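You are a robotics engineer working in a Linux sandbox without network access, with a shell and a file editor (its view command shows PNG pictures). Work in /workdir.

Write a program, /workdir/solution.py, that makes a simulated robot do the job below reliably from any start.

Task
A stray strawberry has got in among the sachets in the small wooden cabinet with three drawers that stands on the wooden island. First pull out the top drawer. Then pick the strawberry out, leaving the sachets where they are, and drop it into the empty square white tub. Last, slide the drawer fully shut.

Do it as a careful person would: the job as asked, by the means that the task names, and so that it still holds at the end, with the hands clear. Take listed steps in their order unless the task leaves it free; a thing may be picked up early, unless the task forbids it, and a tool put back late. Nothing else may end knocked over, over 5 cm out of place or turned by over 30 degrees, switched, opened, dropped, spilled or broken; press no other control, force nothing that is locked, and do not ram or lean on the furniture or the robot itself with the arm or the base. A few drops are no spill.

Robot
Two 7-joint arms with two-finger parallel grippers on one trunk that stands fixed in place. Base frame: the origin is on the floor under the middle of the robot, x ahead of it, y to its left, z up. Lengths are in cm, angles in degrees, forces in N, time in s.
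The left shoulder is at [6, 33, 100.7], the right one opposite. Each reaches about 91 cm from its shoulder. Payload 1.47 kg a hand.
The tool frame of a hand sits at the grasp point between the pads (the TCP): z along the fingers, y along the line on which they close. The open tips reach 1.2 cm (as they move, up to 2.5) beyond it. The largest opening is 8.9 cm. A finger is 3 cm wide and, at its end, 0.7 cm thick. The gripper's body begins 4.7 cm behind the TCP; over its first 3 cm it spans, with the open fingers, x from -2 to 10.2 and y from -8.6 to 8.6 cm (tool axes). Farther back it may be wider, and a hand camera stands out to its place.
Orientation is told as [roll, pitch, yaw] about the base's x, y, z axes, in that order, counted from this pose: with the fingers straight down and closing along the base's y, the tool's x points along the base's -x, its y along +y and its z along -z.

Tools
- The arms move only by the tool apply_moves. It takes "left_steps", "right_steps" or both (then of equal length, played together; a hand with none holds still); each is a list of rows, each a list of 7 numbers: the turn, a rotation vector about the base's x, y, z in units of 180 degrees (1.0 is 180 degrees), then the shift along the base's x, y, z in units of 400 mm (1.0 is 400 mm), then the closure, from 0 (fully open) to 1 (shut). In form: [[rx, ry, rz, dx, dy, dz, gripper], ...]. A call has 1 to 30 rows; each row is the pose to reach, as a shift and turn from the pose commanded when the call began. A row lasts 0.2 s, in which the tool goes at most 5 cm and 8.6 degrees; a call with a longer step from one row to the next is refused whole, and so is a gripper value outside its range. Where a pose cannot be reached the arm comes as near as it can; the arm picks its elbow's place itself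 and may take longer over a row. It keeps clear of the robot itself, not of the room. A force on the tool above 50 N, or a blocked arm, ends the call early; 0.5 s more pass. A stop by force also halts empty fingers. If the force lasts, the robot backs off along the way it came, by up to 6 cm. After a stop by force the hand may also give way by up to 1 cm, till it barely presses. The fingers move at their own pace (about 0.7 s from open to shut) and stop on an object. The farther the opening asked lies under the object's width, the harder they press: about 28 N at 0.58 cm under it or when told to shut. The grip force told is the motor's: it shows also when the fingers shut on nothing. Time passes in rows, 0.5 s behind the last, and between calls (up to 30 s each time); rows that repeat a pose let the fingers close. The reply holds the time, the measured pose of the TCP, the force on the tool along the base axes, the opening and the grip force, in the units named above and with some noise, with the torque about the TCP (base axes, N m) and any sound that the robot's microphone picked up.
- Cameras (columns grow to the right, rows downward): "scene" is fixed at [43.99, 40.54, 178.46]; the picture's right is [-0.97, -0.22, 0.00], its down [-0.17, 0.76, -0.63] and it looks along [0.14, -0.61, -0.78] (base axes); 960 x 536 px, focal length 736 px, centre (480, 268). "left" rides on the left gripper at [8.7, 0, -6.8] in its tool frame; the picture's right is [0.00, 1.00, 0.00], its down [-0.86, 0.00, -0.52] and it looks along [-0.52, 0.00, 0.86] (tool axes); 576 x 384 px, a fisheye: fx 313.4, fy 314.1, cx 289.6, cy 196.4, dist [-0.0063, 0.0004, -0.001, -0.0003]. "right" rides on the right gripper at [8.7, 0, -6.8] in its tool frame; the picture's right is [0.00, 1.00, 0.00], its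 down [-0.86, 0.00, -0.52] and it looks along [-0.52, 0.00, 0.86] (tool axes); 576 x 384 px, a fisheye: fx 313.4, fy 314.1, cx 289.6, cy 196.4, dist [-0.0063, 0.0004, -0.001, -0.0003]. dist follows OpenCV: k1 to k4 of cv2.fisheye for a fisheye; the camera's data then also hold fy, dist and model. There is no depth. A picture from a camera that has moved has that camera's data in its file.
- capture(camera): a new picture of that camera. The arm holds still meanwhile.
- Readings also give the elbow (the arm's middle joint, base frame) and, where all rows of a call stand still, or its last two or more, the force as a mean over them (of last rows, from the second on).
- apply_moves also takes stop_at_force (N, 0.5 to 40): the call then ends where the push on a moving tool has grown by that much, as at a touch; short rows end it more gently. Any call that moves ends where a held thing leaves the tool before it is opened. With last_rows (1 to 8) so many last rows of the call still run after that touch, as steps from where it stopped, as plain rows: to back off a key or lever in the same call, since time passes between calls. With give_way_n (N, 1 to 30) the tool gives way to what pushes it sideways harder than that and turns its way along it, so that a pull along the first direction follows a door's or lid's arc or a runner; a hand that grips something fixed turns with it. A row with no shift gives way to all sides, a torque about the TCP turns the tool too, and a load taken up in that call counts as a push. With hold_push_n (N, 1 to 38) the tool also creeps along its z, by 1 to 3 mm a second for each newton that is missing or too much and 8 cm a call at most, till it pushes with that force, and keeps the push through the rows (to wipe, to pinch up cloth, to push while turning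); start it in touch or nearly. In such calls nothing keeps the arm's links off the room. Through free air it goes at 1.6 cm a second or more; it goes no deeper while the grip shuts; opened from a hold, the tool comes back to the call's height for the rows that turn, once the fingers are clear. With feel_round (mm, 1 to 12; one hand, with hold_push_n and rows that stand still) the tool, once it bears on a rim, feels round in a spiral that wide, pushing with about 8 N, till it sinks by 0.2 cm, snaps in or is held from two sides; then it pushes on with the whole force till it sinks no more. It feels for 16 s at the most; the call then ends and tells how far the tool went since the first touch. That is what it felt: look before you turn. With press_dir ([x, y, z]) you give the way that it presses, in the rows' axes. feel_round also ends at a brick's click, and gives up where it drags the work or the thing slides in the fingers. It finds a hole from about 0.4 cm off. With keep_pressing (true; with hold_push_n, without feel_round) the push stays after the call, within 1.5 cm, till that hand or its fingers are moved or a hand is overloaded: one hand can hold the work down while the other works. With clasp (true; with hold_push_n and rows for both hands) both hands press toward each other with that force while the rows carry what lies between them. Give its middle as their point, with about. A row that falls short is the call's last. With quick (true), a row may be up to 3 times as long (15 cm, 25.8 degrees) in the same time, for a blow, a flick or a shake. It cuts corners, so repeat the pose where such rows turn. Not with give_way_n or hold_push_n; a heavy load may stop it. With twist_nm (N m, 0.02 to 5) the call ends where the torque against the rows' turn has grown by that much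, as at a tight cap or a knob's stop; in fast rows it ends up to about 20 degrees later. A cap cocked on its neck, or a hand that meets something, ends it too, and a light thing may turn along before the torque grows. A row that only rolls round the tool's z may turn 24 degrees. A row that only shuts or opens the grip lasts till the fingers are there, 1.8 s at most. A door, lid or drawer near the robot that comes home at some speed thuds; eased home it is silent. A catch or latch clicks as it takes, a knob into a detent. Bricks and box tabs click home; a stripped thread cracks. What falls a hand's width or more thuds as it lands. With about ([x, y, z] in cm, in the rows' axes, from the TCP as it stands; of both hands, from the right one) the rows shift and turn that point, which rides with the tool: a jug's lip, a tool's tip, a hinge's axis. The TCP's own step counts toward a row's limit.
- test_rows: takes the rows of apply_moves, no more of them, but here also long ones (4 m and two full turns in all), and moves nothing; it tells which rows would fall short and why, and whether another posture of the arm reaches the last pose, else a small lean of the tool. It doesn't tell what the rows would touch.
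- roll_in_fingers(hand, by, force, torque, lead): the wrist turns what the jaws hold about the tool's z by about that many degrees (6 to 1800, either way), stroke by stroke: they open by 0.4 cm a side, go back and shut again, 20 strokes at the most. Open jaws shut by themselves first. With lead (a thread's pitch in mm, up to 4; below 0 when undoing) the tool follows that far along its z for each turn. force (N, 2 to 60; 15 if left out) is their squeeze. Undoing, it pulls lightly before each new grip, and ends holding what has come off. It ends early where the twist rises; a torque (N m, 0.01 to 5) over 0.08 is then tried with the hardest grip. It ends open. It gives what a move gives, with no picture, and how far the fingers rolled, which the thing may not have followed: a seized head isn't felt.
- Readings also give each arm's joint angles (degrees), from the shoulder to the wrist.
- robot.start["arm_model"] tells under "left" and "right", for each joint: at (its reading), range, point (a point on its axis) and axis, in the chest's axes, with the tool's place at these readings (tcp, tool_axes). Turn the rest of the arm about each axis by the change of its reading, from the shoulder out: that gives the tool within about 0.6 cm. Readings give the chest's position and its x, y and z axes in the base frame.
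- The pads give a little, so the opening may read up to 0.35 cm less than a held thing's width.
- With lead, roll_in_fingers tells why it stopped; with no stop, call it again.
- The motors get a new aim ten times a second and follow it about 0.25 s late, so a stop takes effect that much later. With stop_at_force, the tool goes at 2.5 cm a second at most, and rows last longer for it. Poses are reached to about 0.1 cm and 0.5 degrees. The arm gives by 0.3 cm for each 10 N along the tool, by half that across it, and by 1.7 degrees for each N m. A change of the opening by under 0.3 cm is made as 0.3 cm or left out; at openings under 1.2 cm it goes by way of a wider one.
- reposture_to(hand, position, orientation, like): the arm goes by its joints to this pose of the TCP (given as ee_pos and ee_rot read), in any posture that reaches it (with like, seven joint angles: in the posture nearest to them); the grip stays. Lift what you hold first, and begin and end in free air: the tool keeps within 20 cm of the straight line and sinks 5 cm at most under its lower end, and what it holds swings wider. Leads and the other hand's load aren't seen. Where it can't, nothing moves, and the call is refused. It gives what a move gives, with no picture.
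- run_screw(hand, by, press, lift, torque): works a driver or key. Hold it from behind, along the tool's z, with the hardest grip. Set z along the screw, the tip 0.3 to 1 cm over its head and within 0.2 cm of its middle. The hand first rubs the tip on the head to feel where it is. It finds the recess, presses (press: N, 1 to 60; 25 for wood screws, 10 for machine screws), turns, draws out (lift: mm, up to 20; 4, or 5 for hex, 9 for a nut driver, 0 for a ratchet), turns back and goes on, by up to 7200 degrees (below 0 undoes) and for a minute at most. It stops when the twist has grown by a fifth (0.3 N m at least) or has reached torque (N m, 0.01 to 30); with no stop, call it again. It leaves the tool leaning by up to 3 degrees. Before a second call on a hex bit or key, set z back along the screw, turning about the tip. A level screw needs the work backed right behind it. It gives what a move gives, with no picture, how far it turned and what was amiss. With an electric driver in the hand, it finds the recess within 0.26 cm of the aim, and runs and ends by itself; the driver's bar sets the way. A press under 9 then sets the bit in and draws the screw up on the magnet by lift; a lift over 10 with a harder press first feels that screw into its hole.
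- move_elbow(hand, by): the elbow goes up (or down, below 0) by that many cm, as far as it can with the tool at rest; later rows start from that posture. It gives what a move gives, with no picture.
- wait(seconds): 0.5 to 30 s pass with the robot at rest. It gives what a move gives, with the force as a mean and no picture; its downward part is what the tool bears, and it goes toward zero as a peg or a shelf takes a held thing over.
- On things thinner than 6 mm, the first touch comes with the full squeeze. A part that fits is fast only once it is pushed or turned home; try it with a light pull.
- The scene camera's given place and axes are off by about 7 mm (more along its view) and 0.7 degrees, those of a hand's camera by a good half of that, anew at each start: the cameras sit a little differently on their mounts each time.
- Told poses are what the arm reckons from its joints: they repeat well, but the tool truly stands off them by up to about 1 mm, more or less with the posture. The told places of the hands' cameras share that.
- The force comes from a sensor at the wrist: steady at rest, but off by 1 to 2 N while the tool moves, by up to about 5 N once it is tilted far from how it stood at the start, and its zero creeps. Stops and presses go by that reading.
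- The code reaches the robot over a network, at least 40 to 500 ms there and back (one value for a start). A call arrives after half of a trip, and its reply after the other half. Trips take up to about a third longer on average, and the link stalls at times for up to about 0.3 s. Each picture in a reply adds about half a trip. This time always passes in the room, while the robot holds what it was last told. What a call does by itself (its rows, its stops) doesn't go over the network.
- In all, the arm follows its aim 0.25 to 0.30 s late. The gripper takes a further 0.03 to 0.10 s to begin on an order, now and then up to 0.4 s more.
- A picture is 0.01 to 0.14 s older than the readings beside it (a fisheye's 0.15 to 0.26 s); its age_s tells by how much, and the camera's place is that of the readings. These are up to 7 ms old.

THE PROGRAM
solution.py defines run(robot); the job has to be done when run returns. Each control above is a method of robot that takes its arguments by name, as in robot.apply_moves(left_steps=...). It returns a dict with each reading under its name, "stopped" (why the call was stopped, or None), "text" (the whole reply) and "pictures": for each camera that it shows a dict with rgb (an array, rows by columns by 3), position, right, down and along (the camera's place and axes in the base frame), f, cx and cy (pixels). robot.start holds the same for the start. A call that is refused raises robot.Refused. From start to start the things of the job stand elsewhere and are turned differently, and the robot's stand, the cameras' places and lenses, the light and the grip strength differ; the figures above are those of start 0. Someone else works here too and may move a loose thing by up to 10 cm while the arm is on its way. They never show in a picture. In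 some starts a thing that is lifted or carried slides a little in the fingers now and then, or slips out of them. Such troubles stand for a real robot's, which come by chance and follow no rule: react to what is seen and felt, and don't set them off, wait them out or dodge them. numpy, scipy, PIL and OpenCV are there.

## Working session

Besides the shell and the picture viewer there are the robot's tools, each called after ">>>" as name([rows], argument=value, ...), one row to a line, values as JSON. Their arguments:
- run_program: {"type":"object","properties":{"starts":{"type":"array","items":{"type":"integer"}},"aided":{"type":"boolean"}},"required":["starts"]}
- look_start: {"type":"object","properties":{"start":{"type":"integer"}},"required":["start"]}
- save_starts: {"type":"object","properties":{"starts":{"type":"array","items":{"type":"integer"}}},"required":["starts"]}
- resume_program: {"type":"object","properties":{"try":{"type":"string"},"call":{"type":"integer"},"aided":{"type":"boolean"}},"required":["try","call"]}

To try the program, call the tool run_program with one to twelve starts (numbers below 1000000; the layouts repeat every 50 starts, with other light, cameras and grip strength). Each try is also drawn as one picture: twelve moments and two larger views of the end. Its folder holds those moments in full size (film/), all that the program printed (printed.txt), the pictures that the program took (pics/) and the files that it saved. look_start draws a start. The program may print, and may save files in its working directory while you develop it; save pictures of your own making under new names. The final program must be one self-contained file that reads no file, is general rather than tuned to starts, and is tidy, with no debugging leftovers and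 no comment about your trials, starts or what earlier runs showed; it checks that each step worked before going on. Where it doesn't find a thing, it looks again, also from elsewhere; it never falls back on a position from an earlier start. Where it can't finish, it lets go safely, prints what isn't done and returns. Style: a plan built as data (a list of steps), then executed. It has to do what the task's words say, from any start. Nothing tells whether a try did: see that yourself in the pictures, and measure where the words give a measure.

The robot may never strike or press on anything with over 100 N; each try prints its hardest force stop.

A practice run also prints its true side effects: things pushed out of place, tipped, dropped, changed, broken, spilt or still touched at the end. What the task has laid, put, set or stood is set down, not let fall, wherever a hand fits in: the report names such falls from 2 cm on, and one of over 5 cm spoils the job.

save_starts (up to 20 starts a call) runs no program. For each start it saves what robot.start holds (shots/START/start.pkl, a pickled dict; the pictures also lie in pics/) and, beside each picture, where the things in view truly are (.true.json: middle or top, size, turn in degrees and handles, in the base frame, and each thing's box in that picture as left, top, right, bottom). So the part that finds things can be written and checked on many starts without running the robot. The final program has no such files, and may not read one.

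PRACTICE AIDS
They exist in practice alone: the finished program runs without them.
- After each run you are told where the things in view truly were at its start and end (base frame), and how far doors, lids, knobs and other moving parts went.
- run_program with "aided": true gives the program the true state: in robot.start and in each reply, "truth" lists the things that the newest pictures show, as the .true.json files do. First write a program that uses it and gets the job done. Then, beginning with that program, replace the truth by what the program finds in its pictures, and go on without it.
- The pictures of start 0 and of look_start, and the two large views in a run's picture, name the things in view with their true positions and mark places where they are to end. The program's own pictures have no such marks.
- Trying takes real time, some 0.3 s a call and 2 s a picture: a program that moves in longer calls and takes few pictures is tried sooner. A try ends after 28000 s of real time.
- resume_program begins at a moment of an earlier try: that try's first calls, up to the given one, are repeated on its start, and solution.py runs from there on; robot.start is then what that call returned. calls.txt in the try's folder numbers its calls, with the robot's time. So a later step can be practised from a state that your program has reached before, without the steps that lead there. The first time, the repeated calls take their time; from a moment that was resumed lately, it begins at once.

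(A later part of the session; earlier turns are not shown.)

```bash
cd /workdir/work; cat src/e_job.py
```

```text
# ---------------------------------------------------------------- the job

Berry = namedtuple("Berry", "place position")
Approach = namedtuple("Approach", "entry target")


class Job:
    """What is known of the scene, and the actions and checks that the plan is made of."""

    HANDLE_OPENING = 4.0
    BERRY_OPENING = 4.6
    GENTLE_GRIP = 2.2
    FREE_AIR = 1.5

    def __init__(self, robot):
        self.robot = robot
        self.arms = [Arm(robot, side) for side in ("left", "right")]
        self.arm = None
        self.world = World()
        self.cabinet, self.tub = self.world.cabinet, self.world.tub
        self.cabinet_home = None
        self.other_reds = []
        self.berry = Berry("drawer", None)
        self.grasp = None
        self.way_out = None
        self.pushed_home = False

    # -------- moving

    def shape(self, opening, spacing):
        """The hand's surface, with the strawberry if it holds it."""
        points = hand_shape(opening, spacing)
        if self.holds_berry():
            ball = unit(grid(*[[-1, -0.4, 0.4, 1]] * 3)) * (BERRY_RADIUS + 0.15)
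            points = np.vstack([points, ball + self.berry.position])
        return points

    def clearance(self, poses, shape, handle=True):
        """How far the hand stays from the cabinet, the tub and the island at each pose."""
        result = []
        for batch in np.array_split(poses, len(poses) // 100 + 1):
            points = shape @ tool_axes(batch).transpose(0, 2, 1) + batch[:, None, :3]
            gaps = [points[..., 2] - ISLAND_TOP]
            if self.cabinet in self.world.found:
                gaps.append(box_distance(self.cabinet.local(points), self.cabinet.boxes(handle)))
            if self.tub in self.world.found:
                gaps.append(self.tub.distance(points))
            result.append(np.min(gaps, (0, 2)))
        return np.concatenate(result)

    def routes(self, goal):
        """Ways through free air from the hand's pose to the goal, the shortest first."""
        arm, shape = self.arm, self.shape(max(self.arm.opening, self.arm.asked_opening), 1.2)

        def room(poses):
            return np.minimum(self.clearance(poses, shape), arm.spare_reach(poses) + 1.0)

        out = -self.cabinet.inward
        aside = np.cross(UP, out)
        ends = [arm.pose, goal]
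        nodes = np.array(ends + [
            np.r_[end[:3] + shift, attitude[3:]] for end in ends for attitude in ends + [sum(ends) / 2]
            for shift in (5 * UP, 13 * UP, -8 * tool_axes(end)[:, 2], 8 * out, 16 * out,
                          10 * out + 6 * UP, 12 * aside, -12 * aside)])
        rooms = np.minimum(room(nodes), self.FREE_AIR)
        vias = [k for k in range(2, len(nodes)) if rooms[k] >= self.FREE_AIR]
        lengths = sweep(nodes[:, None], nodes) + 3.0
        ways = [(0, *via, 1) for count in range(3) for via in itertools.permutations(vias, count)]
        ways.sort(key=lambda way: lengths[way[:-1], way[1:]].sum())

        @functools.lru_cache(None)
        def free(a, b):
            poses = poses_between(nodes[a], nodes[b], 1.2)
            needed = np.minimum(rooms[a] + 0.2 * sweep(nodes[a], poses), rooms[b] + 0.2 * sweep(poses, nodes[b]))
            return np.all(room(poses) >= np.minimum(needed, self.FREE_AIR) - 0.25)

        for way in ways:
            if all(map(free, way[:-1], way[1:])):
                yield list(nodes[list(way[1:])])

    def travel(self, choices):
        """Go to the first pose of the first choice whose poses can all be reached; returns it."""
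        for choice in itertools.islice(choices, 10):
            for route in itertools.islice(self.routes(choice[0]), 2):
                if self.arm.can_follow(route + list(choice[1:])):
                    for pose in route:
                        self.arm.go(pose, 1.8 if self.holds_berry() else 2.5)
                    return choice
        raise Trouble(f"the {self.arm.side} hand finds no free way")

    def approaches(self, poses, costs, entries, shape, margin, handle=True):
        """The clear and reachable ones of these poses, cheapest first, each with an entry."""
        for target in poses[np.argsort(costs)[:200]]:
            for entry in entries(target):
                line = poses_between(entry, target, 0.5)
                if self.arm.spare_reach(line).min() > 0.2 and self.clearance(line, shape, handle).min() > margin:
                    note("approach", target.round(1), "spare %.1f clear %.2f" % (self.arm.spare_reach(line).min(), self.clearance(line, shape, handle).min()))  # DEV
                    yield Approach(entry, target)
                    break

    def enter(self, approach):
        """Feel the way from the entry to the target, ready to stop at a touch."""
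        self.way_out = approach.entry
        for attempt in range(3):
            before = self.arm.force
            stopped = self.arm.move(approach.target, 0.4, stop_at_force=3.5)
            if not stopped:
                return
            if np.linalg.norm(self.arm.force - before) > 2.0:
                break
        raise Trouble(f"the hand met something: {stopped}")

    def leave(self):
        way_out, self.way_out = self.way_out, None
        if way_out is not None:
            self.arm.go(way_out, 0.8)

    def park(self, arm):
        """Hold a hand high up at the robot's side, out of the way."""
        for ahead, twist in itertools.product((18, 26), (arm.pose[5], 0.0)):
            pose = np.r_[arm.shoulder + [ahead, 8 * arm.sign, 28], 0, 0, twist]
            if arm.can_follow([pose]):
                arm.go(pose)
                return

    def choose_arm(self, source):
        """Work with the arm that reaches both this point and the tub best."""
        def strain(arm):
            rim = self.tub.point(0, 0, Tub.HEIGHT + 2)
            at_tub = arm.spare_reach(arm.poses(rim, [0, 0, 4], [50, 65, 80], arm.toward(rim), 180)).max()
            at_source = arm.spare_reach(arm.poses(source, [0, 0, 2], 20, self.cabinet.yaw, 180))[0]
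            return 100 * (at_tub < 0.5) - min(at_source, 4) - 0.1 * at_tub

        best = min(self.arms, key=strain)
        note("arms", [round(strain(a), 1) for a in self.arms])  # DEV
        if best is not self.arm:
            if self.arm is not None:
                self.stand_clear()
            self.arm = best
            self.park(next(arm for arm in self.arms if arm is not best))

    # -------- looking

    def view(self, camera, picture):
        view = View(camera, picture, np.vstack([arm.balls() for arm in self.arms]))
        self.world.adopt(view)
        dev_view(self, view, picture)  # DEV
        return view

    def look(self, camera=None):
        camera = camera or self.arm.side
        reply = self.robot.capture(camera=camera)
        dev_truth(reply)  # DEV
        return self.view(camera, reply["pictures"][camera])

    def look_at(self, point, tilt, distance, azimuth=None, roll=180):
        """Look at a point with the hand's camera, from as near this attitude as may be."""
        arm = self.arm
        azimuth = arm.toward(point) if azimuth is None else azimuth
        changes = grid([-20, -10, 0, 10, 20, 30], [-40, -20, 0, 20, 40], [-4, 0, 6, 12, 20, 30])
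        changes = changes[tilt + changes[:, 0] <= 90]
        sights = CAMERA_PLACE + np.outer(distance + changes[:, 2], CAMERA_SIGHT)
        poses = arm.poses(point, sights, tilt + changes[:, 0], azimuth + changes[:, 1], roll)
        eyes = poses[:, :3] + tool_axes(poses) @ CAMERA_PLACE
        costs = np.abs(changes) @ [1.0, 0.5, 2.0] + 0.1 * sweep(arm.pose, poses)
        for thing in self.world.found:
            costs += 100 * thing.screens(eyes, point)
        good = (arm.spare_reach(poses) > 1.5) & (self.clearance(poses, self.shape(arm.opening, 1.2)) > 2.5)
        self.travel([pose] for pose in poses[good][np.argsort(costs[good])])
        return self.look()

    def track(self, view, thing):
        """Update a thing's pose from a picture; search for it if it isn't where it was."""
        fits = self.world.follow(view, thing)
        dev_track(self, view, thing, fits)  # DEV
        if fits is False:
            views = [view] if view.camera == "scene" else [view, self.look("scene")]
            fits = self.world.find(views, thing, near=thing.pose[:2].copy())
            dev_track(self, view, thing, ("find", fits))  # DEV
        return fits

    def search_for(self, thing):
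        """Look round for a thing with the scene camera and then with each hand's camera."""
        if self.world.find([self.look("scene")], thing):
            return
        working = self.arm
        for arm in [working] if working else self.arms:
            self.arm = arm
            for azimuth in (0, -35, 35, -70, 70):
                pose = arm.poses(arm.shoulder + 42 * heading(azimuth) + 32 * UP, [0, 0, 0], 65, azimuth, 180)[0]
                with contextlib.suppress(Trouble):
                    self.travel([[pose]])
                    if self.world.find([self.look()], thing):
                        self.arm = working
                        return
            if not working:
                self.park(arm)
        self.arm = working
        raise Trouble(f"the {thing.name} is nowhere to be seen")

    def see_cabinet(self, view):
        if not self.track(view, self.cabinet):
            view = self.look_at(self.cabinet.point(-3, 0, 30), 70, 34, self.cabinet.yaw)
            if not self.track(view, self.cabinet):
                self.search_for(self.cabinet)

    def see_tub(self, view):
        if not self.track(view, self.tub):
            view = self.look_at(self.tub.point(0, 0, Tub.HEIGHT), 70, 28)
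            if not self.track(view, self.tub):
                self.search_for(self.tub)

    def berries(self, view):
        """Where the picture shows a strawberry lying, the likeliest first."""
        cabinet, tub, found = self.cabinet, self.tub, []
        tray, top = cabinet.tray(), cabinet.CARCASS
        beds = [("drawer", cabinet, Cabinet.TRAY_FLOOR, tray[:, :2]),
                ("cabinet", cabinet, top[1, 2], top[:, :2]),
                ("tub", tub, Tub.FLOOR, [-Tub.HALF + 1, Tub.HALF - 1]),
                ("island", tub, 0.0, [[-70, -70], [70, 70]])]
        for spot in view.red_spots():
            for place, thing, height, (low, high) in beds:
                distance = (thing.point(0, 0, height + BERRY_RADIUS)[2] - view.eye[2]) / spot.ray[2]
                position = view.eye + distance * spot.ray
                size = distance * spot.radius / BERRY_MEAN_RADIUS
                local = thing.local(position)[:2]
                if distance < 0 or np.any(local < low) or np.any(local > high):
                    continue
                hidden = any(other.screens(position[None] + UP, view.eye)[0] for other in (cabinet, tub))
                if place in ("drawer", "tub"):
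                    likely = 0.35 < size < 1.35
                else:
                    likely = (0.75 < size < 1.25 and spot.roundness > 0.6 and spot.fill > 0.8
                              and not self.seen_before(position))
                note("  spot", place, position.round(2), "size %.2f round %.2f fill %.2f" % (size, spot.roundness, spot.fill), "hidden" * int(hidden), "likely" * int(likely)) if likely or 0.6 < size < 1.4 else 0  # DEV
                if likely and not hidden:
                    found.append((abs(size - 1) + (place == "island"), Berry(place, position)))
                    break
        return [berry for _, berry in sorted(found, key=lambda pair: pair[0])]

    def seen_before(self, position):
        """Whether something red was there while the strawberry was still shut in."""
        return any(np.linalg.norm(np.cross(position - eye, ray)) < 2.5 for eye, ray in self.other_reds)

    def find_berry(self):
        """Look for the strawberry where it should be, then wherever it may have fallen."""
        cabinet = self.cabinet
        tray = cabinet.point(-0.5 * cabinet.travel, 0, Cabinet.TRAY_FLOOR + 1)
        floor = self.tub.point(0, 0, 3)
        in_drawer = [(tray, 35, 21, cabinet.yaw), (tray, 60, 24, cabinet.yaw)]
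        in_tub = [(floor, 35, 26, None), (floor, 55, 30, None)]
        around = [(cabinet.point(x, y, 0), 50, 42, None) for x, y in ((-20, 5), (-18, 30), (0, 30), (-18, 55))]
        if self.berry.place == "drawer":
            outlooks = in_drawer + in_tub + around
        else:
            outlooks = [None] + in_tub + in_drawer + around + [None]
        for outlook in outlooks:
            with contextlib.suppress(Trouble):
                view = self.look_at(*outlook) if outlook else self.look("scene")
                self.world.follow(view, cabinet)
                dev_track(self, view, cabinet, "")  # DEV
                for berry in self.berries(view):
                    self.berry = berry
                    return
        self.berry = Berry("lost", None)
        raise Trouble("the strawberry is nowhere to be seen")

    # -------- the drawer

    def handle_holds(self, stroke):
        """Ways to take the handle from which it can be moved inward by stroke."""
        arm, cabinet = self.arm, self.cabinet
        tilt, depth, roll = grid([80, 70, 88, 60], [0.8, 1.3], [90, 270]).T
        poses = arm.poses(cabinet.handle(), np.outer(depth, UP), tilt, cabinet.yaw, roll)
        costs = np.abs(tilt - 78) + 20 * depth + 0.2 * roll
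        shape = self.shape(self.HANDLE_OPENING, 0.4)
        for entry, target in self.approaches(poses, costs, lambda pose: [drawn_back(pose, 7)], shape, 0.4, False):
            yield entry, target, shifted(target, stroke * cabinet.inward), shifted(entry, stroke * cabinet.inward)

    def take_handle(self, stroke):
        arm, cabinet = self.arm, self.cabinet
        arm.set_opening(self.HANDLE_OPENING)
        for attempt in range(4):
            expected = cabinet.handle()
            entry, target = self.travel(self.handle_holds(stroke))[:2]
            self.see_cabinet(self.look())
            error = cabinet.handle() - expected
            if np.linalg.norm(error) < 0.6 and sweep(arm.pose, entry) < 1:
                self.enter(Approach(entry, shifted(target, error)))
                arm.set_opening(0.0)
                if not 0.35 < arm.opening < 1.4:
                    raise Trouble("the fingers missed the handle")
                return
        raise Trouble("the handle does not stay in one place")

    def slide(self, distance, pace, **options):
        """Move the held handle inward, or outward if the distance is negative."""
        before = self.arm.pose[:3]
        stopped = self.arm.move(shifted(self.arm.pose, distance * self.cabinet.inward), pace, **options)
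        self.way_out = drawn_back(self.arm.pose, 7)
        moved = (self.arm.pose[:3] - before) @ self.cabinet.inward
        travel = np.clip(self.cabinet.travel - moved, 0, Cabinet.FULL_TRAVEL)
        self.cabinet.pose[:2] += (moved + travel - self.cabinet.travel) * self.cabinet.inward[:2]
        self.cabinet.pose[4] = travel
        self.world.doubt(self.cabinet, place=0.2, yaw=0.5, travel=0.2)
        return stopped

    def leave_handle(self):
        self.arm.set_opening(self.HANDLE_OPENING)
        self.leave()
        self.see_cabinet(self.look())

    def pull(self, distance):
        self.take_handle(-distance)
        self.slide(-distance, 0.7)
        self.leave_handle()

    def pull_drawer(self):
        self.see_cabinet(self.look_at(self.cabinet.point(-3, 0, 22), 70, 34, self.cabinet.yaw))
        self.cabinet_home = self.cabinet_home or tuple(self.cabinet.pose[:2])
        self.pull(Cabinet.FULL_TRAVEL - self.cabinet.travel)

    def shut_drawer(self):
        """Ease the drawer home, and push the cabinet back if it was drawn nearer."""
        cabinet = self.cabinet
        drawn = max((self.cabinet_home - cabinet.pose[:2]) @ cabinet.inward[:2], 0.0)
        self.take_handle(cabinet.travel + drawn)
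        if cabinet.travel > 1.5:
            self.slide(cabinet.travel - 0.8, 0.7)
        self.slide(cabinet.travel + 0.6, 0.1, stop_at_force=3.0)
        if drawn > 1.0:
            self.slide(drawn - 0.3, 0.4)
        self.leave_handle()
        self.pushed_home = True

    # -------- the strawberry

    def grasps(self, berry):
        """Clear poses at which the fingers lie on both sides of the strawberry, and their costs."""
        arm = self.arm
        ahead = self.cabinet.yaw if berry.place == "drawer" else arm.toward(berry.position)
        swings = [0, -7, 7, -15, 15, -30, 30, -50, 50, -70, 70, -90, 90]
        tilt, swing, roll, aside = grid(np.r_[0:30:2.5, 30:71:5], swings, [180, 0], [0, 0.4, 0.8]).T
        headroom = BERRY_RADIUS - Cabinet.SACHET_THICKNESS - 0.12
        sin, cos = np.sin(np.radians(tilt)), np.cos(np.radians(tilt))
        depth = (headroom - (FINGER_HALF_WIDTH - aside) * sin) / cos
        in_tool = np.column_stack([aside * np.cos(np.radians(roll)), 0 * tilt, fingertip(3.0) - depth])
        poses = arm.poses(berry.position, in_tool, tilt, ahead + swing, roll)[depth > 0.35]
        costs = (aside - 3 * depth + 0.02 * np.abs(swing) + 3 * (roll == 0))[depth > 0.35]
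        clear = self.clearance(poses, self.shape(self.BERRY_OPENING, 0.4))
        costs += 5 * np.maximum(0.65 - clear, 0) + 0.4 * np.maximum(3 - arm.spare_reach(poses), 0)
        return poses[clear > 0.3], costs[clear > 0.3]

    def draw_cabinet_nearer(self, poses):
        """Pull on the open drawer just so far that the cabinet follows and these poses are in reach."""
        cabinet = self.cabinet
        rim = self.tub.place(self.tub.ring(0, Tub.HEIGHT - 5, 9)[0], self.tub.pose)
        for distance in np.arange(1.0, 14.0, 0.5):
            spare = self.arm.spare_reach(shifted(poses, -distance * cabinet.inward)).max()
            crowded = cabinet.distance(rim + distance * cabinet.inward).min() < 1.0
            if spare > (0.5 if crowded else 1.3):
                note("drag", distance, crowded)  # DEV
                self.pull(distance + Cabinet.FULL_TRAVEL - cabinet.travel)
                return
        raise Trouble("the strawberry is out of reach")

    def sighting(self, berry):
        """The strawberry as the hand's camera sees it now, the nearest to where it was."""
        view = self.look()
        if berry.place == "drawer":
            self.world.follow(view, self.cabinet)
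            dev_track(self, view, self.cabinet, "")  # DEV
        return min(self.berries(view), default=None,
                   key=lambda seen: np.linalg.norm(seen.position - berry.position))

    def reach_round_berry(self):
        """Bring the open fingers to both sides of the strawberry; False if it has to be found anew."""
        berry = self.berry
        self.choose_arm(berry.position)
        arm = self.arm
        poses, costs = self.grasps(berry)
        if not len(poses):
            raise Trouble("there is no room for the fingers round the strawberry")
        reachable = arm.spare_reach(poses) > 0.25
        if not reachable.any() and berry.place == "drawer":
            self.draw_cabinet_nearer(poses)
            return False
        arm.set_opening(self.BERRY_OPENING)
        lean = heading(self.cabinet.yaw if berry.place == "drawer" else arm.toward(berry.position))[:2]

        def entries(pose):
            return [pose + np.r_[0, 0, 8.5, more * lean, 0] for more in (20, 10, 0)] + [drawn_back(pose, 9)]

        shape = self.shape(self.BERRY_OPENING, 0.4)
        entry, target = self.travel(self.approaches(poses[reachable], costs[reachable], entries, shape, 0.29))
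        seen = self.sighting(berry)
        if seen is None or np.linalg.norm(seen.position - berry.position) > 0.5:
            return False
        self.enter(Approach(entry, shifted(target, seen.position - berry.position)))
        berry, seen = seen, self.sighting(seen)
        if seen is None or np.linalg.norm(seen.position - berry.position) > 0.7:
            self.leave()
            return False
        off_centre = (seen.position - arm.pose[:3]) @ arm.axes[:, 1]
        if abs(off_centre) > 0.15:
            arm.go(shifted(arm.pose, off_centre * arm.axes[:, 1]))
        self.berry = seen
        return True

    def pick_berry(self):
        for attempt in range(4):
            self.find_berry()
            if self.berry_in_tub():
                return
            if self.reach_round_berry():
                break
        else:
            raise Trouble("the strawberry does not stay in one place")
        arm = self.arm
        for opening in np.arange(3.7, 2.0, -0.32):
            arm.set_opening(opening)
            if arm.grip_force > self.GENTLE_GRIP:
                break
        else:
            raise Trouble("the fingers closed on nothing")
        self.grasp = self.berry, Approach(self.way_out, arm.pose)
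        self.berry = Berry("hand", (self.berry.position - arm.pose[:3]) @ arm.axes)
        self.leave()

    def put_berry_back(self):
        berry, (entry, target) = self.grasp
        self.travel([[entry]])
        self.enter(Approach(entry, shifted(target, 0.1 * UP)))
        self.arm.set_opening(self.BERRY_OPENING)
        self.berry = berry
        self.leave()

    def releases(self):
        """Approaches that end with the strawberry low over the middle of the tub."""
        arm, middle = self.arm, self.tub.point(0, 0, Tub.HEIGHT)
        tilt, swing, height, short = grid([20, 35, 50, 60, 70, 78, 85], np.arange(-60, 61, 15),
                                          np.arange(-3, 3.1, 1.5), [0, 1.3, 2.6]).T
        azimuth = arm.toward(middle) + swing
        points = middle + np.outer(height, UP) - short[:, None] * heading(azimuth)
        poses = arm.poses(points, self.berry.position, tilt, azimuth, 180)
        shape = self.shape(self.BERRY_OPENING, 0.8)
        clear, spare = self.clearance(poses, shape), arm.spare_reach(poses)
        costs = (0.4 * height + 0.8 * short + 0.02 * np.abs(swing) + 0.02 * np.abs(tilt - 45)
                 + 3 * np.maximum(1.5 - clear, 0) + 0.4 * np.maximum(3 - spare, 0))
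        good = (clear > 0.7) & (spare > 0.2)

        def entries(pose):
            return [shifted(drawn_back(pose, 8), rise * UP) for rise in (2, 0)]

        return self.approaches(poses[good], costs[good], entries, shape, 0.7)

    def reach_over_tub(self):
        """Bring the strawberry over the tub; False if the tub turns out to stand elsewhere."""
        tub = self.tub
        expected = tub.pose.copy()
        approach = self.travel(self.releases())
        self.see_tub(self.look())
        if np.abs(tub.pose - expected)[:3] @ [1, 1, 0.1] > 0.8 or sweep(self.arm.pose, approach.entry) > 1:
            return False
        self.enter(approach)
        view = self.look()
        fits = self.world.follow(view, tub)
        dev_track(self, view, tub, fits)  # DEV
        if fits is False:
            self.leave()
        return fits is not False

    def drop_berry(self):
        self.track(self.look("scene"), self.tub)
        for attempt in range(4):
            if next(self.releases(), None) is None:
                self.put_berry_back()
                raise Trouble(f"the {self.arm.side} hand cannot reach the tub")
            if self.reach_over_tub():
                break
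        else:
            raise Trouble("the tub does not stay in one place")
        self.arm.set_opening(self.BERRY_OPENING)
        self.berry = Berry("lost", None)
        views = [self.look()]
        self.leave()
        views.append(self.look())
        for berry in itertools.chain(*map(self.berries, views)):
            if berry.place == "tub":
                self.berry = berry
                return
        self.find_berry()

    # -------- beginning and end

    def survey(self):
        views = [self.view(camera, picture) for camera, picture in self.robot.start["pictures"].items()]
        for thing in (self.cabinet, self.tub):
            if thing not in self.world.found and not self.world.find(views, thing):
                self.search_for(thing)
            dev_track(self, views[0], thing, "found")  # DEV
        self.other_reds = [(view.eye, spot.ray) for view in views for spot in view.red_spots()]
        self.choose_arm(self.cabinet.point(-0.6 * Cabinet.FULL_TRAVEL, 0, Cabinet.TRAY_FLOOR + BERRY_RADIUS))

    def stand_clear(self):
        arm = self.arm
        tilt, distance = grid([45, 65, 25], [32, 38]).T
        azimuth = arm.toward(arm.pose[:3])
        points = arm.shoulder + np.outer(distance, heading(azimuth)) + 28 * UP
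        self.travel([pose] for pose in arm.poses(points, [0, 0, 0], tilt, azimuth, 90))

    def recover(self):
        """After trouble: note a lost strawberry, let go of all else and back out."""
        arm = self.arm
        if arm is None:
            return
        if self.berry.place == "hand" and not self.holds_berry():
            self.berry = Berry("lost", None)
        if not self.holds_berry():
            arm.set_opening(self.BERRY_OPENING)
        self.world.doubt(self.cabinet, place=0.5, yaw=1.0, travel=0.3)
        self.leave()

    def give_up(self):
        for action in (self.recover, self.put_berry_back, self.stand_clear):
            if self.arm is not None and (action != self.put_berry_back or self.holds_berry()):
                with contextlib.suppress(Trouble, self.robot.Refused):
                    action()

    # -------- checks

    def things_found(self):
        return len(self.world.found) == 2 and self.arm is not None

    def drawer_out(self):
        return self.cabinet.travel > Cabinet.FULL_TRAVEL - 1.0 or self.berry_in_tub()

    def holds_berry(self):
        return self.berry.place == "hand" and self.arm.grip_force > 0.7

    def berry_picked(self):
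        return self.holds_berry() or self.berry_in_tub()

    def berry_in_tub(self):
        return self.berry.place == "tub"

    def drawer_shut(self):
        return self.pushed_home and self.cabinet.travel < 0.3

    def hands_clear(self):
        return self.arm is not None and self.clearance(self.arm.pose[None], self.shape(FULL_OPENING, 1.2))[0] > 10


Step = namedtuple("Step", "goal act done tries")

PLAN = [
    Step("find the cabinet and the tub", Job.survey, Job.things_found, 2),
    Step("pull out the top drawer", Job.pull_drawer, Job.drawer_out, 4),
    Step("pick the strawberry out", Job.pick_berry, Job.berry_picked, 6),
    Step("drop the strawberry into the tub", Job.drop_berry, Job.berry_in_tub, 6),
    Step("slide the drawer shut", Job.shut_drawer, Job.drawer_shut, 4),
    Step("draw the hands clear", Job.stand_clear, Job.hands_clear, 2),
]


def run(robot):
    """Keep working on the first step of the plan that is not done, or has come undone."""
    job, tried = Job(robot), Counter()
    dev_truth(robot.start)  # DEV
    while True:
        undone = [step for step in PLAN if not step.done(job)]
        if not undone:
            print("The job is done.")
            return
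        step = undone[0]
        if tried[step.goal] == step.tries:
            job.give_up()
            print("Not done:", "; ".join(step.goal for step in PLAN if not step.done(job)))
            return
        tried[step.goal] += 1
        print("Step:", step.goal)
        try:
            step.act(job)
        except (Trouble, robot.Refused) as trouble:
            print("Trouble:", trouble)
            with contextlib.suppress(Trouble, robot.Refused):
                job.recover()
```

```bash
cd /workdir/work; cat src/b_vision.py; cat src/z_dev.py
```

```text
# ---------------------------------------------------------------- pictures

Spot = namedtuple("Spot", "ray radius roundness fill")


class View:
    """One picture, its camera and maps of what its pixels look like."""

    def __init__(self, camera, picture, robot_balls):
        self.camera = camera
        u, _, v = np.linalg.svd(np.column_stack([picture[k] for k in ("right", "down", "along")]))
        self.told_axes, self.told_eye = u @ v, np.array(picture["position"], float)
        self.focal = np.array([picture["f"], picture.get("fy", picture["f"])], float)
        self.centre = np.array([picture["cx"], picture["cy"]], float)
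        self.fisheye = np.array(picture["dist"]) if picture.get("model") == "fisheye" else None
        self.correct(np.zeros(6))
        self.rgb = cv2.GaussianBlur(np.asarray(picture["rgb"], np.float32), (0, 0), 0.8)
        self.height, self.width = self.rgb.shape[:2]
        self._classify()
        self._mask(robot_balls)

    def _classify(self):
        r, g, b = np.moveaxis(self.rgb + 10.0, -1, 0)
        light = np.log((r + g + b) / 3)
        warmth = np.log(r / b)
        bright = (light > np.median(light)) & (r < 258)
        cast = np.clip(np.percentile(warmth[bright], 8), -0.15, 0.2) if bright.any() else 0.0
        warmth -= cast
        hue = (np.log(g / b) - cast / 2) / np.maximum(warmth, 0.05)
        self.features = np.stack([light, warmth], -1)
        grey = ramp(np.abs(warmth), 0.42, 0.22)
        self.looks = {
            "plain": grey * ramp(np.abs(light - cv2.GaussianBlur(light, (0, 0), 2.5)), 0.2, 0.08),
            "pale": grey * ramp(light - np.median(light), -0.7, -0.3),
            "wood": ramp(warmth, 0.15, 0.3) * ramp(warmth, 1.4, 1.1) * ramp(hue, 0.42, 0.55),
            "coloured": 1 - grey,
            "red": ramp(np.log(r / g) - cast / 2, 0.45, 0.8) * ramp(hue, 0.26, 0.14),
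        }

    def _mask(self, balls):
        free = np.ones((self.height, self.width), np.uint8)
        offset = balls[:, :3] - self.eye
        distance = np.linalg.norm(offset, axis=1)
        ahead = (offset @ self.axes[:, 2] > 0.4 * distance) & (distance > 2 * balls[:, 3])
        radii = self.focal[0] * balls[ahead, 3] / (offset[ahead] @ self.axes[:, 2]) + 3
        for (x, y), radius in zip(self.project(balls[ahead, :3]), radii):
            cv2.circle(free, (int(x), int(y)), int(radius), 0, -1)
        free[:3], free[-3:], free[:, :3], free[:, -3:] = 0, 0, 0, 0
        self.free = free.astype(np.float32)

    def correct(self, error):
        """Apply a mounting error: a shift and a turn in the camera's own axes."""
        self.eye = self.told_eye + self.told_axes @ error[:3]
        self.axes = self.told_axes @ turn(error[3:])

    def _stretch(self, angle):
        return 1 + sum(k * angle ** (2 * n + 2) for n, k in enumerate(self.fisheye))

    def project(self, points):
        q = (points - self.eye) @ self.axes
        if self.fisheye is None:
            scale = 1 / np.maximum(q[..., 2], 1e-3)
        else:
            radius = np.hypot(q[..., 0], q[..., 1]) + 1e-9
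            angle = np.minimum(np.arctan2(radius, q[..., 2]), 1.5)
            scale = angle * self._stretch(angle) / radius
        return q[..., :2] * scale[..., None] * self.focal + self.centre

    def rays(self, pixels):
        m = (np.asarray(pixels, float) - self.centre) / self.focal
        radius = np.linalg.norm(m, axis=-1, keepdims=True) + 1e-9
        if self.fisheye is None:
            angle = np.arctan(radius)
        else:
            angle = radius
            for _ in range(5):
                angle = radius / self._stretch(angle)
        return np.concatenate([m / radius * np.sin(angle), np.cos(angle)], -1) @ self.axes.T

    def at(self, image, pixels):
        """Values of a map at the nearest pixels."""
        x = np.clip(pixels[..., 0] + 0.5, 0, self.width - 1).astype(int)
        y = np.clip(pixels[..., 1] + 0.5, 0, self.height - 1).astype(int)
        return image[y, x]

    def between(self, image, pixels):
        """Interpolated values of a map."""
        return map_coordinates(image, [pixels[..., 1], pixels[..., 0]], order=1, mode="nearest")

    def red_spots(self):
        """Each red patch's central ray, angular radius, roundness and share of red."""
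        red = self.looks["red"] > 0.5
        joined = cv2.morphologyEx(red.astype(np.uint8), cv2.MORPH_CLOSE, np.ones((3, 3), np.uint8))
        for contour in cv2.findContours(joined, cv2.RETR_EXTERNAL, cv2.CHAIN_APPROX_SIMPLE)[0]:
            if cv2.contourArea(contour) < 15:
                continue
            inside = cv2.fillConvexPoly(np.zeros_like(joined), cv2.convexHull(contour), 1) > 0
            rays = self.rays(np.argwhere(inside)[:, ::-1])
            narrow, wide = 2 * np.sqrt(np.linalg.eigvalsh(np.cov(rays.T))[1:])
            yield Spot(unit(rays.mean(0)), np.sqrt(narrow * wide), narrow / wide, red[inside].mean())


# ---------------------------------------------------------------- the things and their shapes

Outline = namedtuple("Outline", "points along inward look slides")


class Thing:
    """A rigid shape on the island. Its pose is x, y, yaw, lift and a drawer's travel."""

    def __init__(self, pose):
        self.pose = pose

    @staticmethod
    def place(points, poses):
        """Points of the shape in the base frame, for one pose or many."""
        poses = np.asarray(poses)[..., None, :]
        cos, sin = np.cos(np.radians(poses[..., 2])), np.sin(np.radians(poses[..., 2]))
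        x, y, z = points[..., 0], points[..., 1], points[..., 2]
        return np.stack([poses[..., 0] + cos * x - sin * y, poses[..., 1] + sin * x + cos * y,
                         ISLAND_TOP + poses[..., 3] + z], -1)

    def point(self, x, y, z):
        return self.place(np.array([[x, y, z]], float), self.pose)[0]

    def local(self, points):
        return (points - self.point(0, 0, 0)) @ turn(UP * self.yaw)

    @property
    def yaw(self):
        return float(self.pose[2])

    def distance(self, points):
        return box_distance(self.local(points), self.boxes())

    def screens(self, points, eye):
        return screened(self.local(points), self.local(eye), self.boxes())

    def moved(self, pose):
        return type(self)(np.array(pose, float))


class Cabinet(Thing):
    """Origin under the middle of the carcass's front; x points into it, y to its left."""

    name = "cabinet"
    yaw_span = 180.0
    FULL_TRAVEL = 12.0
    PITCH = 10.62
    HANDLE = (-4.45, 0.0, 26.1)
    CARCASS = box(0, 18, -10.98, 10.98, 0, 33)
    FRONT = box(-1.7, -0.37, -10.02, 10.02, 22.08, 30.85)
    TRAY = box(-0.37, 15.4, -9.54, 9.54, 22.4, 26.58)
    TRAY_WALL = 0.5
    TRAY_FLOOR = 23.1
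    SACHET_THICKNESS = 0.4

    @property
    def travel(self):
        return float(self.pose[4])

    @property
    def inward(self):
        return heading(self.yaw)

    def handle(self):
        return self.point(*self.HANDLE) - self.travel * self.inward

    def fronts(self):
        return [self.FRONT - [self.travel * (k == 0), 0, self.PITCH * k] for k in range(3)]

    def tray(self):
        return self.TRAY - [self.travel, 0, 0]

    def boxes(self, top_handle=True):
        (x0, y0, z0), (x1, y1, z1) = self.tray()
        wall = self.TRAY_WALL
        tray = [box(x0, x1, y0, y1, z0, self.TRAY_FLOOR),
                box(x0, x0 + wall, y0, y1, z0, z1),
                box(x0, x1, y0, y0 + wall, z0, z1), box(x0, x1, y1 - wall, y1, z0, z1)]
        x, _, z = self.HANDLE
        bow = box(x - 0.45, self.FRONT[0, 0], -4.3, 4.3, z - 0.45, z + 0.45)
        handles = [bow - [self.travel * (k == 0), 0, self.PITCH * k] for k in range(3)]
        return [self.CARCASS] + self.fronts() + tray + handles[0 if top_handle else 1:]

    def screens(self, points, eye):
        return screened(self.local(points), self.local(eye), self.boxes()[:8])

    def patches(self):
        """Groups of points on the faces, with their look and the share that must have it."""
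        top = grid([1.5, 6, 11, 16.5], [-9.5, 0, 9.5], [33])
        fronts = grid([-1.7], [-8, -5.5, 5.5, 8], [6, 16, 24, 28.5])
        fronts[fronts[:, 2] > 22, 0] -= self.travel
        beside = grid([-1.7], [-13.5, 13.5], [10, 16, 22, 28])
        return [(top, "wood", 1.0), (fronts, "pale", 1.0), (beside, "coloured", 0.5)]

    def outline(self, eye):
        """Points on those edges that stand out as seen from the eye."""
        seen_from = self.local(eye)
        parts = [(self.CARCASS, "wood", False)]
        parts += [(front, "pale", k == 0) for k, front in enumerate(self.fronts())]
        if self.travel > 4:
            parts.append((np.minimum(self.tray(), [0, 99, 99]), "pale", True))
        rows, axes = [], np.eye(3)
        for number, (corners, look, slides) in enumerate(parts):
            for a, i, j in itertools.product(range(3), (0, 1), (0, 1)):
                b, c = (a + 1) % 3, (a + 2) % 3
                normals = [axes[b] * (2 * i - 1), axes[c] * (2 * j - 1)]
                base = axes[b] * corners[i, b] + axes[c] * corners[j, c]
                facing = [(seen_from - base) @ n > 0 for n in normals]
                length = corners[1, a] - corners[0, a]
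                lid_edge = number == 0 and (a, i, j) == (1, 1, 0) and all(facing)
                if (facing[0] == facing[1] and not lid_edge) or length < 3:
                    continue
                if number == 4 and (a, j) != (0, 1):
                    continue
                inward = -normals[1 if facing[0] else 0]
                for t in np.linspace(0.7, length - 0.7, int(length / 1.3)):
                    rows.append((base + axes[a] * (corners[0, a] + t), axes[a], inward, look, slides))
        outline = Outline(*map(np.array, zip(*rows)))
        shown = ~screened(outline.points, seen_from, [part[0] for part in parts])
        return Outline(*(column[shown] for column in outline))


class Tub(Thing):
    """Origin under its middle."""

    name = "tub"
    yaw_span = 90.0
    HALF = np.array([5.9, 6.4])
    HEIGHT = 10.0
    FLOOR = 0.5
    RIM = 0.7
    CORNER = 2.0
    TAPER = 1.15

    def boxes(self):
        (x, y), wall, top = self.HALF, self.RIM + 0.3, self.HEIGHT
        return [box(-x, x, -y, wall - y, 0, top), box(-x, x, y - wall, y, 0, top),
                box(-x, wall - x, -y, y, 0, top), box(x - wall, x, -y, y, 0, top)]

    def ring(self, inset, height, count):
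        """Points on the straight parts of a ring round the tub, and their outward normals."""
        points, normals = [], []
        for axis, sign in itertools.product((0, 1), (-1, 1)):
            reach = self.HALF[1 - axis] - self.CORNER
            for t in np.linspace(-reach, reach, count):
                normal = np.eye(3)[axis] * sign
                points.append(normal * (self.HALF[axis] - inset) + np.eye(3)[1 - axis] * t + UP * height)
                normals.append(normal)
        return np.array(points), np.array(normals)

    def patches(self):
        return [(grid([-3, 0, 3], [-3.3, 0, 3.3], [self.HEIGHT]), "plain", 1.0),
                (self.ring(2.0, self.HEIGHT, 4)[0], "plain", 0.9),
                (self.ring(0.5, self.HEIGHT, 3)[0], "pale", 0.7),
                (self.ring(-1.8, self.HEIGHT, 3)[0], "coloured", 0.5)]

    def outline(self, eye):
        seen_from = self.local(eye)
        outer, out = self.ring(0, self.HEIGHT, 9)
        inner, _ = self.ring(self.RIM, self.HEIGHT, 9)
        foot, _ = self.ring(self.TAPER, 0, 9)
        far = np.sum((seen_from - outer) * out, 1) < 0
        leaning = unit(out - UP * self.TAPER / self.HEIGHT)
        wall_shows = np.sum((seen_from - outer) * leaning, 1) > 0
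        points = np.vstack([outer[~wall_shows], inner[~far], foot[wall_shows]])
        normals = np.vstack([out[~wall_shows], out[~far], out[wall_shows]])
        inward = np.vstack([-out[~wall_shows], out[~far], np.tile(UP, (wall_shows.sum(), 1))])
        return Outline(points, np.cross(UP, normals), inward, np.full(len(points), "pale"),
                       np.zeros(len(points), bool))


# ---------------------------------------------------------------- finding and following them

Hit = namedtuple("Hit", "pose merit view")


class Trace:
    """A thing's outline as one picture shows it."""

    def __init__(self, view, thing, screens):
        self.view, self.thing = view, thing
        outline = thing.outline(view.eye)
        points = thing.place(outline.points, thing.pose)
        self.total = len(points)
        shown = view.at(view.free, view.project(points)) > 0
        for other in screens:
            shown &= ~other.screens(points, view.eye)
        self.outline = outline = Outline(*(column[shown] for column in outline))
        self.count = int(shown.sum())
        self.pixels = self.project(thing.pose)
        step = [view.project(thing.place(outline.points + 0.1 * way, thing.pose)) - self.pixels
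                for way in (outline.along, outline.inward)]
        self.along = unit(step[0])
        self.inward = self.along[:, ::-1] * [-1, 1]
        self.inward *= np.where(np.sum(self.inward * step[1], 1) < 0, -1, 1)[:, None]
        self.scale = view.focal[0] / np.linalg.norm(points[shown] - view.eye, axis=1)

    def project(self, poses):
        poses = np.asarray(poses)
        slid = (poses[..., 4:] - self.thing.pose[4]) * self.outline.slides
        points = self.outline.points - slid[..., None] * [1, 0, 0]
        return self.view.project(self.thing.place(points, poses))

    def right_look(self, pixels):
        """How far the pixels (outline points along the last axis) look like the thing."""
        view = self.view
        return np.where(self.outline.look == "wood", view.at(view.looks["wood"], pixels),
                        view.at(view.looks["pale"], pixels))

    def contrast(self, poses, width):
        """For each pose, how strongly the outline's points lie on edges about that wide."""
        view, pixels, total = self.view, self.project(poses), 0.0
        for share in (0.4, 1.0):
            step = self.inward * np.maximum(share * width * self.scale, 1.5 * share + 0.5)[:, None]
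            jump = view.at(view.features, pixels + step) - view.at(view.features, pixels - step)
            total += np.tanh(np.linalg.norm(jump, axis=-1) / 0.3) * self.right_look(pixels + step)
        return total.sum(-1) / 2

    def match(self, reach):
        """The best edge within reach pixels of each point: its place and whether it is one."""
        view = self.view
        offsets = np.arange(-reach - 1, reach + 1.01, 0.25)
        line = self.pixels + offsets[:, None, None] * self.inward
        band = line + np.array([-1.5, 0, 1.5])[:, None, None, None] * self.along
        profile = np.stack([view.between(view.rgb[..., k], band).mean(0) for k in range(3)], -1)
        jump = np.linalg.norm(profile[8:] - profile[:-8], axis=-1)
        level = np.maximum(profile[8:], profile[:-8]).mean(-1) + 40
        offsets, line = offsets[4:-4], line[4:-4]
        fitting = 0.25 + 0.75 * self.right_look(line + 2.5 * self.inward)
        peak = np.zeros(jump.shape, bool)
        peak[1:-1] = (jump[1:-1] >= jump[:-2]) & (jump[1:-1] > jump[2:])
        strength = peak * fitting * np.tanh(jump / level / 0.5)
        best = np.argmax(strength * np.exp(-0.4 * (offsets[:, None] / reach) ** 2), 0)
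        each = np.arange(self.count)
        return line[best, each], strength[best, each] > 0.2


def search(view, thing, poses, screens):
    """The poses, among those given or near them, that fit the picture best, with their merits."""
    rough = np.ones(len(poses))
    for points, look, share in thing.patches():
        live = np.flatnonzero(rough > 0.2)
        image = view.looks[look] * view.free + 0.45 * (1 - view.free)
        for chunk in np.array_split(live, len(live) // 20000 + 1):
            found = view.at(image, view.project(thing.place(points, poses[chunk]))).mean(1)
            rough[chunk] *= np.minimum(found / share, 1.0) + 0.1 * found * (share < 1)
    hits = []
    for _ in range(30):
        if rough.max() < 0.25:
            break
        pose = poses[np.argmax(rough)]
        prior = min(rough.max(), 1.0)
        rough[(np.linalg.norm(poses[:, :2] - pose[:2], axis=1) < 3.1)
              & (np.abs(wrap(poses[:, 2] - pose[2])) < 20)] = 0
        for width in (2.0, 1.2, 0.6, 0.3):
            trace = Trace(view, thing.moved(pose), screens)
            if trace.count < 15:
                break
            steps = np.arange(-2, 3) * width
            near = pose + grid(0.5 * steps, 0.5 * steps, 3.5 * steps, [0], [0])
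            scores = trace.contrast(near, width)
            pose = near[np.argmax(scores)]
        else:
            merit = np.sqrt(prior) * scores.max() / (0.6 * trace.count + 0.4 * trace.total)
            hits.append(Hit(pose, merit, view))
    return hits


class World:
    """Kalman estimate of the cameras' mounting errors and of the cabinet's and the tub's poses."""

    SLOTS = {"scene": slice(0, 6), "left": slice(6, 12), "right": slice(12, 18),
             "cabinet": slice(18, 23), "tub": slice(23, 28)}

    def __init__(self):
        self.mean = np.zeros(28)
        self.cov = np.diag(np.square([0.7, 0.7, 1.0] + [0.7] * 3 + [0.4] * 12
                                     + [2, 2, 5, 0.1, 0.1] + [2, 2, 5, 0.1, 0.01]))
        self.cabinet = Cabinet(self.mean[self.SLOTS["cabinet"]])
        self.tub = Tub(self.mean[self.SLOTS["tub"]])
        self.found = []

    def doubt(self, thing, place=0.0, yaw=0.0, travel=0.0):
        """Allow for the thing having moved by about this much."""
        slot = self.SLOTS[thing.name]
        self.cov[slot, slot] += np.diag(np.square([place, place, yaw, 0, travel]))

    def screens(self, thing):
        return [other for other in self.found if other is not thing]

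    def adopt(self, view):
        view.correct(self.mean[self.SLOTS[view.camera]])

    def follow(self, view, thing, reach=0.8):
        """Fit the thing to the picture from where it is thought to be.

        True if it fits, False if it doesn't, None if too little of it would show to tell.
        """
        kept = self.mean.copy()
        information = np.linalg.inv(self.cov)
        used = np.r_[self.SLOTS[view.camera], self.SLOTS[thing.name]]
        for shrink in (1.0, 0.7, 0.45, 0.3, 0.2):
            self.adopt(view)
            trace = Trace(view, thing.moved(thing.pose), self.screens(thing))
            if trace.count < 12:
                fits = None
                break
            pixels = max(2.0, shrink * reach * np.median(trace.scale))
            edges, real = trace.match(pixels)

            def misfit(values):
                view.correct(values[:6])
                return np.sum((trace.project(values[6:]) - edges) * trace.inward, 1)

            for _ in range(3):
                miss = misfit(self.mean[used])
                slope = np.zeros((trace.count, len(self.mean)))
                for index, nudge in zip(used, 0.01 * np.eye(len(used))):
                    slope[:, index] = (misfit(self.mean[used] + nudge) - miss) / 0.01
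                weight = real / (1 + (miss / (0.35 * pixels)) ** 2) / 1.5 ** 2
                total = information + slope.T @ (weight[:, None] * slope)
                pull = slope.T @ (weight * miss) + information @ (self.mean - kept)
                self.mean -= np.linalg.solve(total, pull)
            good = real & (np.abs(misfit(self.mean[used])) < 1.3)
            fits = bool(good.mean() > 0.55)
        self.last_fit = (trace.count, round(float(good.mean()), 2) if trace.count >= 12 else 0)  # DEV
        if fits:
            self.cov = np.linalg.inv(total)
        else:
            self.mean[:] = kept
        self.adopt(view)
        return fits

    def find(self, views, thing, near=None):
        """Search the pictures for the thing, anywhere or near a point; True if it is found."""
        centre, span, step = ([55, 0], [70, 115], 2.0) if near is None else (near, [14, 14], 1.5)
        poses = grid(*[np.arange(c - s, c + s, step) for c, s in zip(centre, span)],
                     np.arange(-thing.yaw_span, thing.yaw_span, 12.0), [thing.pose[3]], [thing.pose[4]])
        poses = poses[np.hypot(poses[:, 0], poses[:, 1]) > 30]
        if thing is self.cabinet:
            poses = poses[np.abs(wrap(poses[:, 2] - bearing(poses.T))) < 75]
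        for view in views:
            self.adopt(view)
        hits = [search(view, thing, poses, self.screens(thing)) for view in views]

        def votes(hit):
            return hit.merit + sum(max((other.merit ** 2 for other in seen
                                        if np.linalg.norm(other.pose[:2] - hit.pose[:2]) < 3), default=0)
                                   for seen in hits)

        likely = sorted((hit for seen in hits for hit in seen if hit.merit > 0.42), key=votes, reverse=True)
        self.last_merits = [round(float(x), 2) for x in (likely[0].merit, votes(likely[0]), *max([(votes(h), h.merit) for seen in hits for h in seen if np.linalg.norm(h.pose[:2] - likely[0].pose[:2]) > 4], default=(0, 0)))] if likely else []  # DEV
        for pose, _, view in likely[:3]:
            kept = self.mean.copy(), self.cov.copy()
            thing.pose[:] = pose
            self.doubt(thing, place=2.0, yaw=5.0)
            if self.follow(view, thing):
                if thing not in self.found:
                    self.found.append(thing)
                return True
            self.mean[:], self.cov = kept
        return False



import pickle, time, traceback
DEV = dict(t=0.0, truth={}, views=[])
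np.set_printoptions(suppress=True, linewidth=200)


def note(*a, t=None):
    if t is not None: DEV["t"] = t
    print("[%.0f]" % DEV["t"], *a)


def dev_truth(reply):
    for t in reply.get("truth") or []:
        DEV["truth"][t["name"]] = t
    DEV["fresh"] = [t["name"] for t in reply.get("truth") or []]


def dev_view(job, view, picture):
    view.number = len(DEV["views"])
    pic = dict(picture); pic["rgb"] = cv2.imencode(".png", np.asarray(picture["rgb"], np.uint8))[1]
    DEV["views"].append(dict(camera=view.camera, picture=pic, balls=np.vstack([a.balls() for a in job.arms]).astype(np.float32),
                             mean=job.world.mean.copy(), cov=job.world.cov.copy(), truth=dict(DEV["truth"]), t=DEV["t"]))


def dev_track(job, view, thing, fits):
    T, err = DEV["truth"], ""
    if thing.name == "cabinet" and "sweetener drawer" in T:
        d = T["sweetener drawer"]
        err = "handle err %s travel true %s berry %s" % ((thing.handle() - d["handles"][0]).round(2), d["now"], T.get("strawberry", {}).get("centre"))
    if thing.name == "tub" and "plastic tub" in T:
        d = T["plastic tub"]
        err = "err %s" % (thing.pose[:2] - d["centre"][:2]).round(2)
    DEV["views"][view.number]["after"] = job.world.mean.copy()
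    note("  see #%d" % view.number, view.camera, thing.name, fits, getattr(job.world, "last_fit", None), thing.pose.round(2), err)


_run = run


def run(robot):
    t = time.process_time()
    try:
        _run(robot)
    except Exception:
        traceback.print_exc()
        print(traceback.format_exc())
    print("cpu", round(time.process_time() - t, 1))
    pickle.dump(DEV["views"], open("views.pkl", "wb"))
```

```bash
cd /workdir/work; cat x0.py; echo ------; cat x1.py; ls ../runs; cat ../runs/013*/printed.txt | tail -80
```

```text
class X:
    def __init__(s, robot): s.robot = robot; s.t = robot.start["time_s"]; s.r = robot.start; s.L = 3.3
    def call(s, tag, rows, **k):
        r = s.r = s.robot.apply_moves(right_steps=rows, **k)
        out = "%s>%.2f %.1fN %.2fs%s" % (tag, r["right_grip_width"], r["right_grasp_force"], r["time_s"] - s.t, " STOP" if r["stopped"] else ""); s.t = r["time_s"]
        return out
    def grip(s, w, n=1, dz=0.0, **kw): return s.call("%.2f" % w, [[0, 0, 0, 0, 0, dz * (k + 1) / n / 40, 1 - w / 8.88] for k in range(n)], **kw)
    def wait(s, t=0.5):
        r = s.r = s.robot.wait(seconds=t); s.t = r["time_s"]; return "wait>%.2f %.1fN" % (r["right_grip_width"], r["right_grasp_force"])
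    def size(s):
        v = View("right", s.robot.capture(camera="right")["pictures"]["right"], np.zeros((1, 4)))
        m = (v.looks["red"] > 0.5)[220:360, 220:360]; return round(m.any(0).sum() * 3.3 / 83, 2)
    def cycles(s, count, close, opener=lambda s: s.grip(s.L + 0.6)):
        dents = 0
        for k in range(count):
            log = [opener(s), *close(s), s.wait()]
            if s.r["right_grasp_force"] < 1.2:
                log.append(s.grip(4.6)); new = s.size(); log.append("SIZE %.2f" % new); dents += new < s.L - 0.12; s.L = new
            print(k, " | ".join(log))
            if s.L < 2.55: break
        print("dents", dents, "of", k + 1, s.grip(4.6), s.size())
------


def run(robot):
    x = X(robot); print(x.size()); print(x.grip(4.6, 1, 0.35), x.size())
    x.cycles(16, lambda s: [s.grip(s.L - 0.28, 2)], lambda s: s.grip(s.L + 0.15))
003_start0
004_start0
005_start0
008_start0
009_start0
010_start0
011_start0
012_start0
013_start0
3.3
4.60>4.60 0.1N 1.50s 3.18
0 3.45>3.48 0.1N 1.70s | 3.02>3.17 3.1N 1.40s | wait>3.17 3.6N
1 3.45>3.40 0.0N 1.50s | 3.02>3.12 4.6N 1.40s | wait>3.12 4.7N
2 3.45>3.48 0.2N 1.50s | 3.02>3.12 3.5N 1.40s | wait>3.12 3.5N
3 3.45>3.40 0.1N 1.50s | 3.02>3.17 2.9N 1.20s | wait>3.17 2.9N
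4 3.45>3.44 0.0N 0.90s | 3.02>3.24 0.1N 1.90s STOP | wait>2.95 0.1N | 4.60>4.56 0.1N 1.20s | SIZE 2.78
5 2.93>2.95 0.0N 1.50s | 2.50>2.68 5.5N 1.40s | wait>2.68 5.0N
6 2.93>2.95 0.0N 1.00s | 2.50>2.68 6.4N 2.00s | wait>2.68 6.3N
7 2.93>2.92 0.0N 1.50s | 2.50>2.64 6.8N 1.60s | wait>2.64 7.6N
8 2.93>2.92 0.0N 1.60s | 2.50>2.68 6.0N 2.10s | wait>2.68 6.5N
9 2.93>2.92 0.1N 1.60s | 2.50>2.68 5.9N 1.80s | wait>2.68 6.1N
10 2.93>2.92 0.1N 1.50s | 2.50>2.68 5.6N 1.90s | wait>2.68 5.5N
11 2.93>2.92 0.0N 1.60s | 2.50>2.68 5.4N 1.70s | wait>2.68 4.9N
12 2.93>2.95 0.0N 1.60s | 2.50>2.68 6.9N 1.60s | wait>2.68 7.0N
13 2.93>2.92 0.2N 1.50s | 2.50>2.68 5.7N 2.20s | wait>2.68 6.3N
14 2.93>2.92 0.1N 1.50s | 2.50>2.64 7.1N 1.60s | wait>2.64 6.9N
15 2.93>2.92 0.0N 1.50s | 2.50>2.68 6.9N 1.60s | wait>2.68 6.6N
dents 1 of 16 4.60>4.60 0.0N 1.30s 2.78
```

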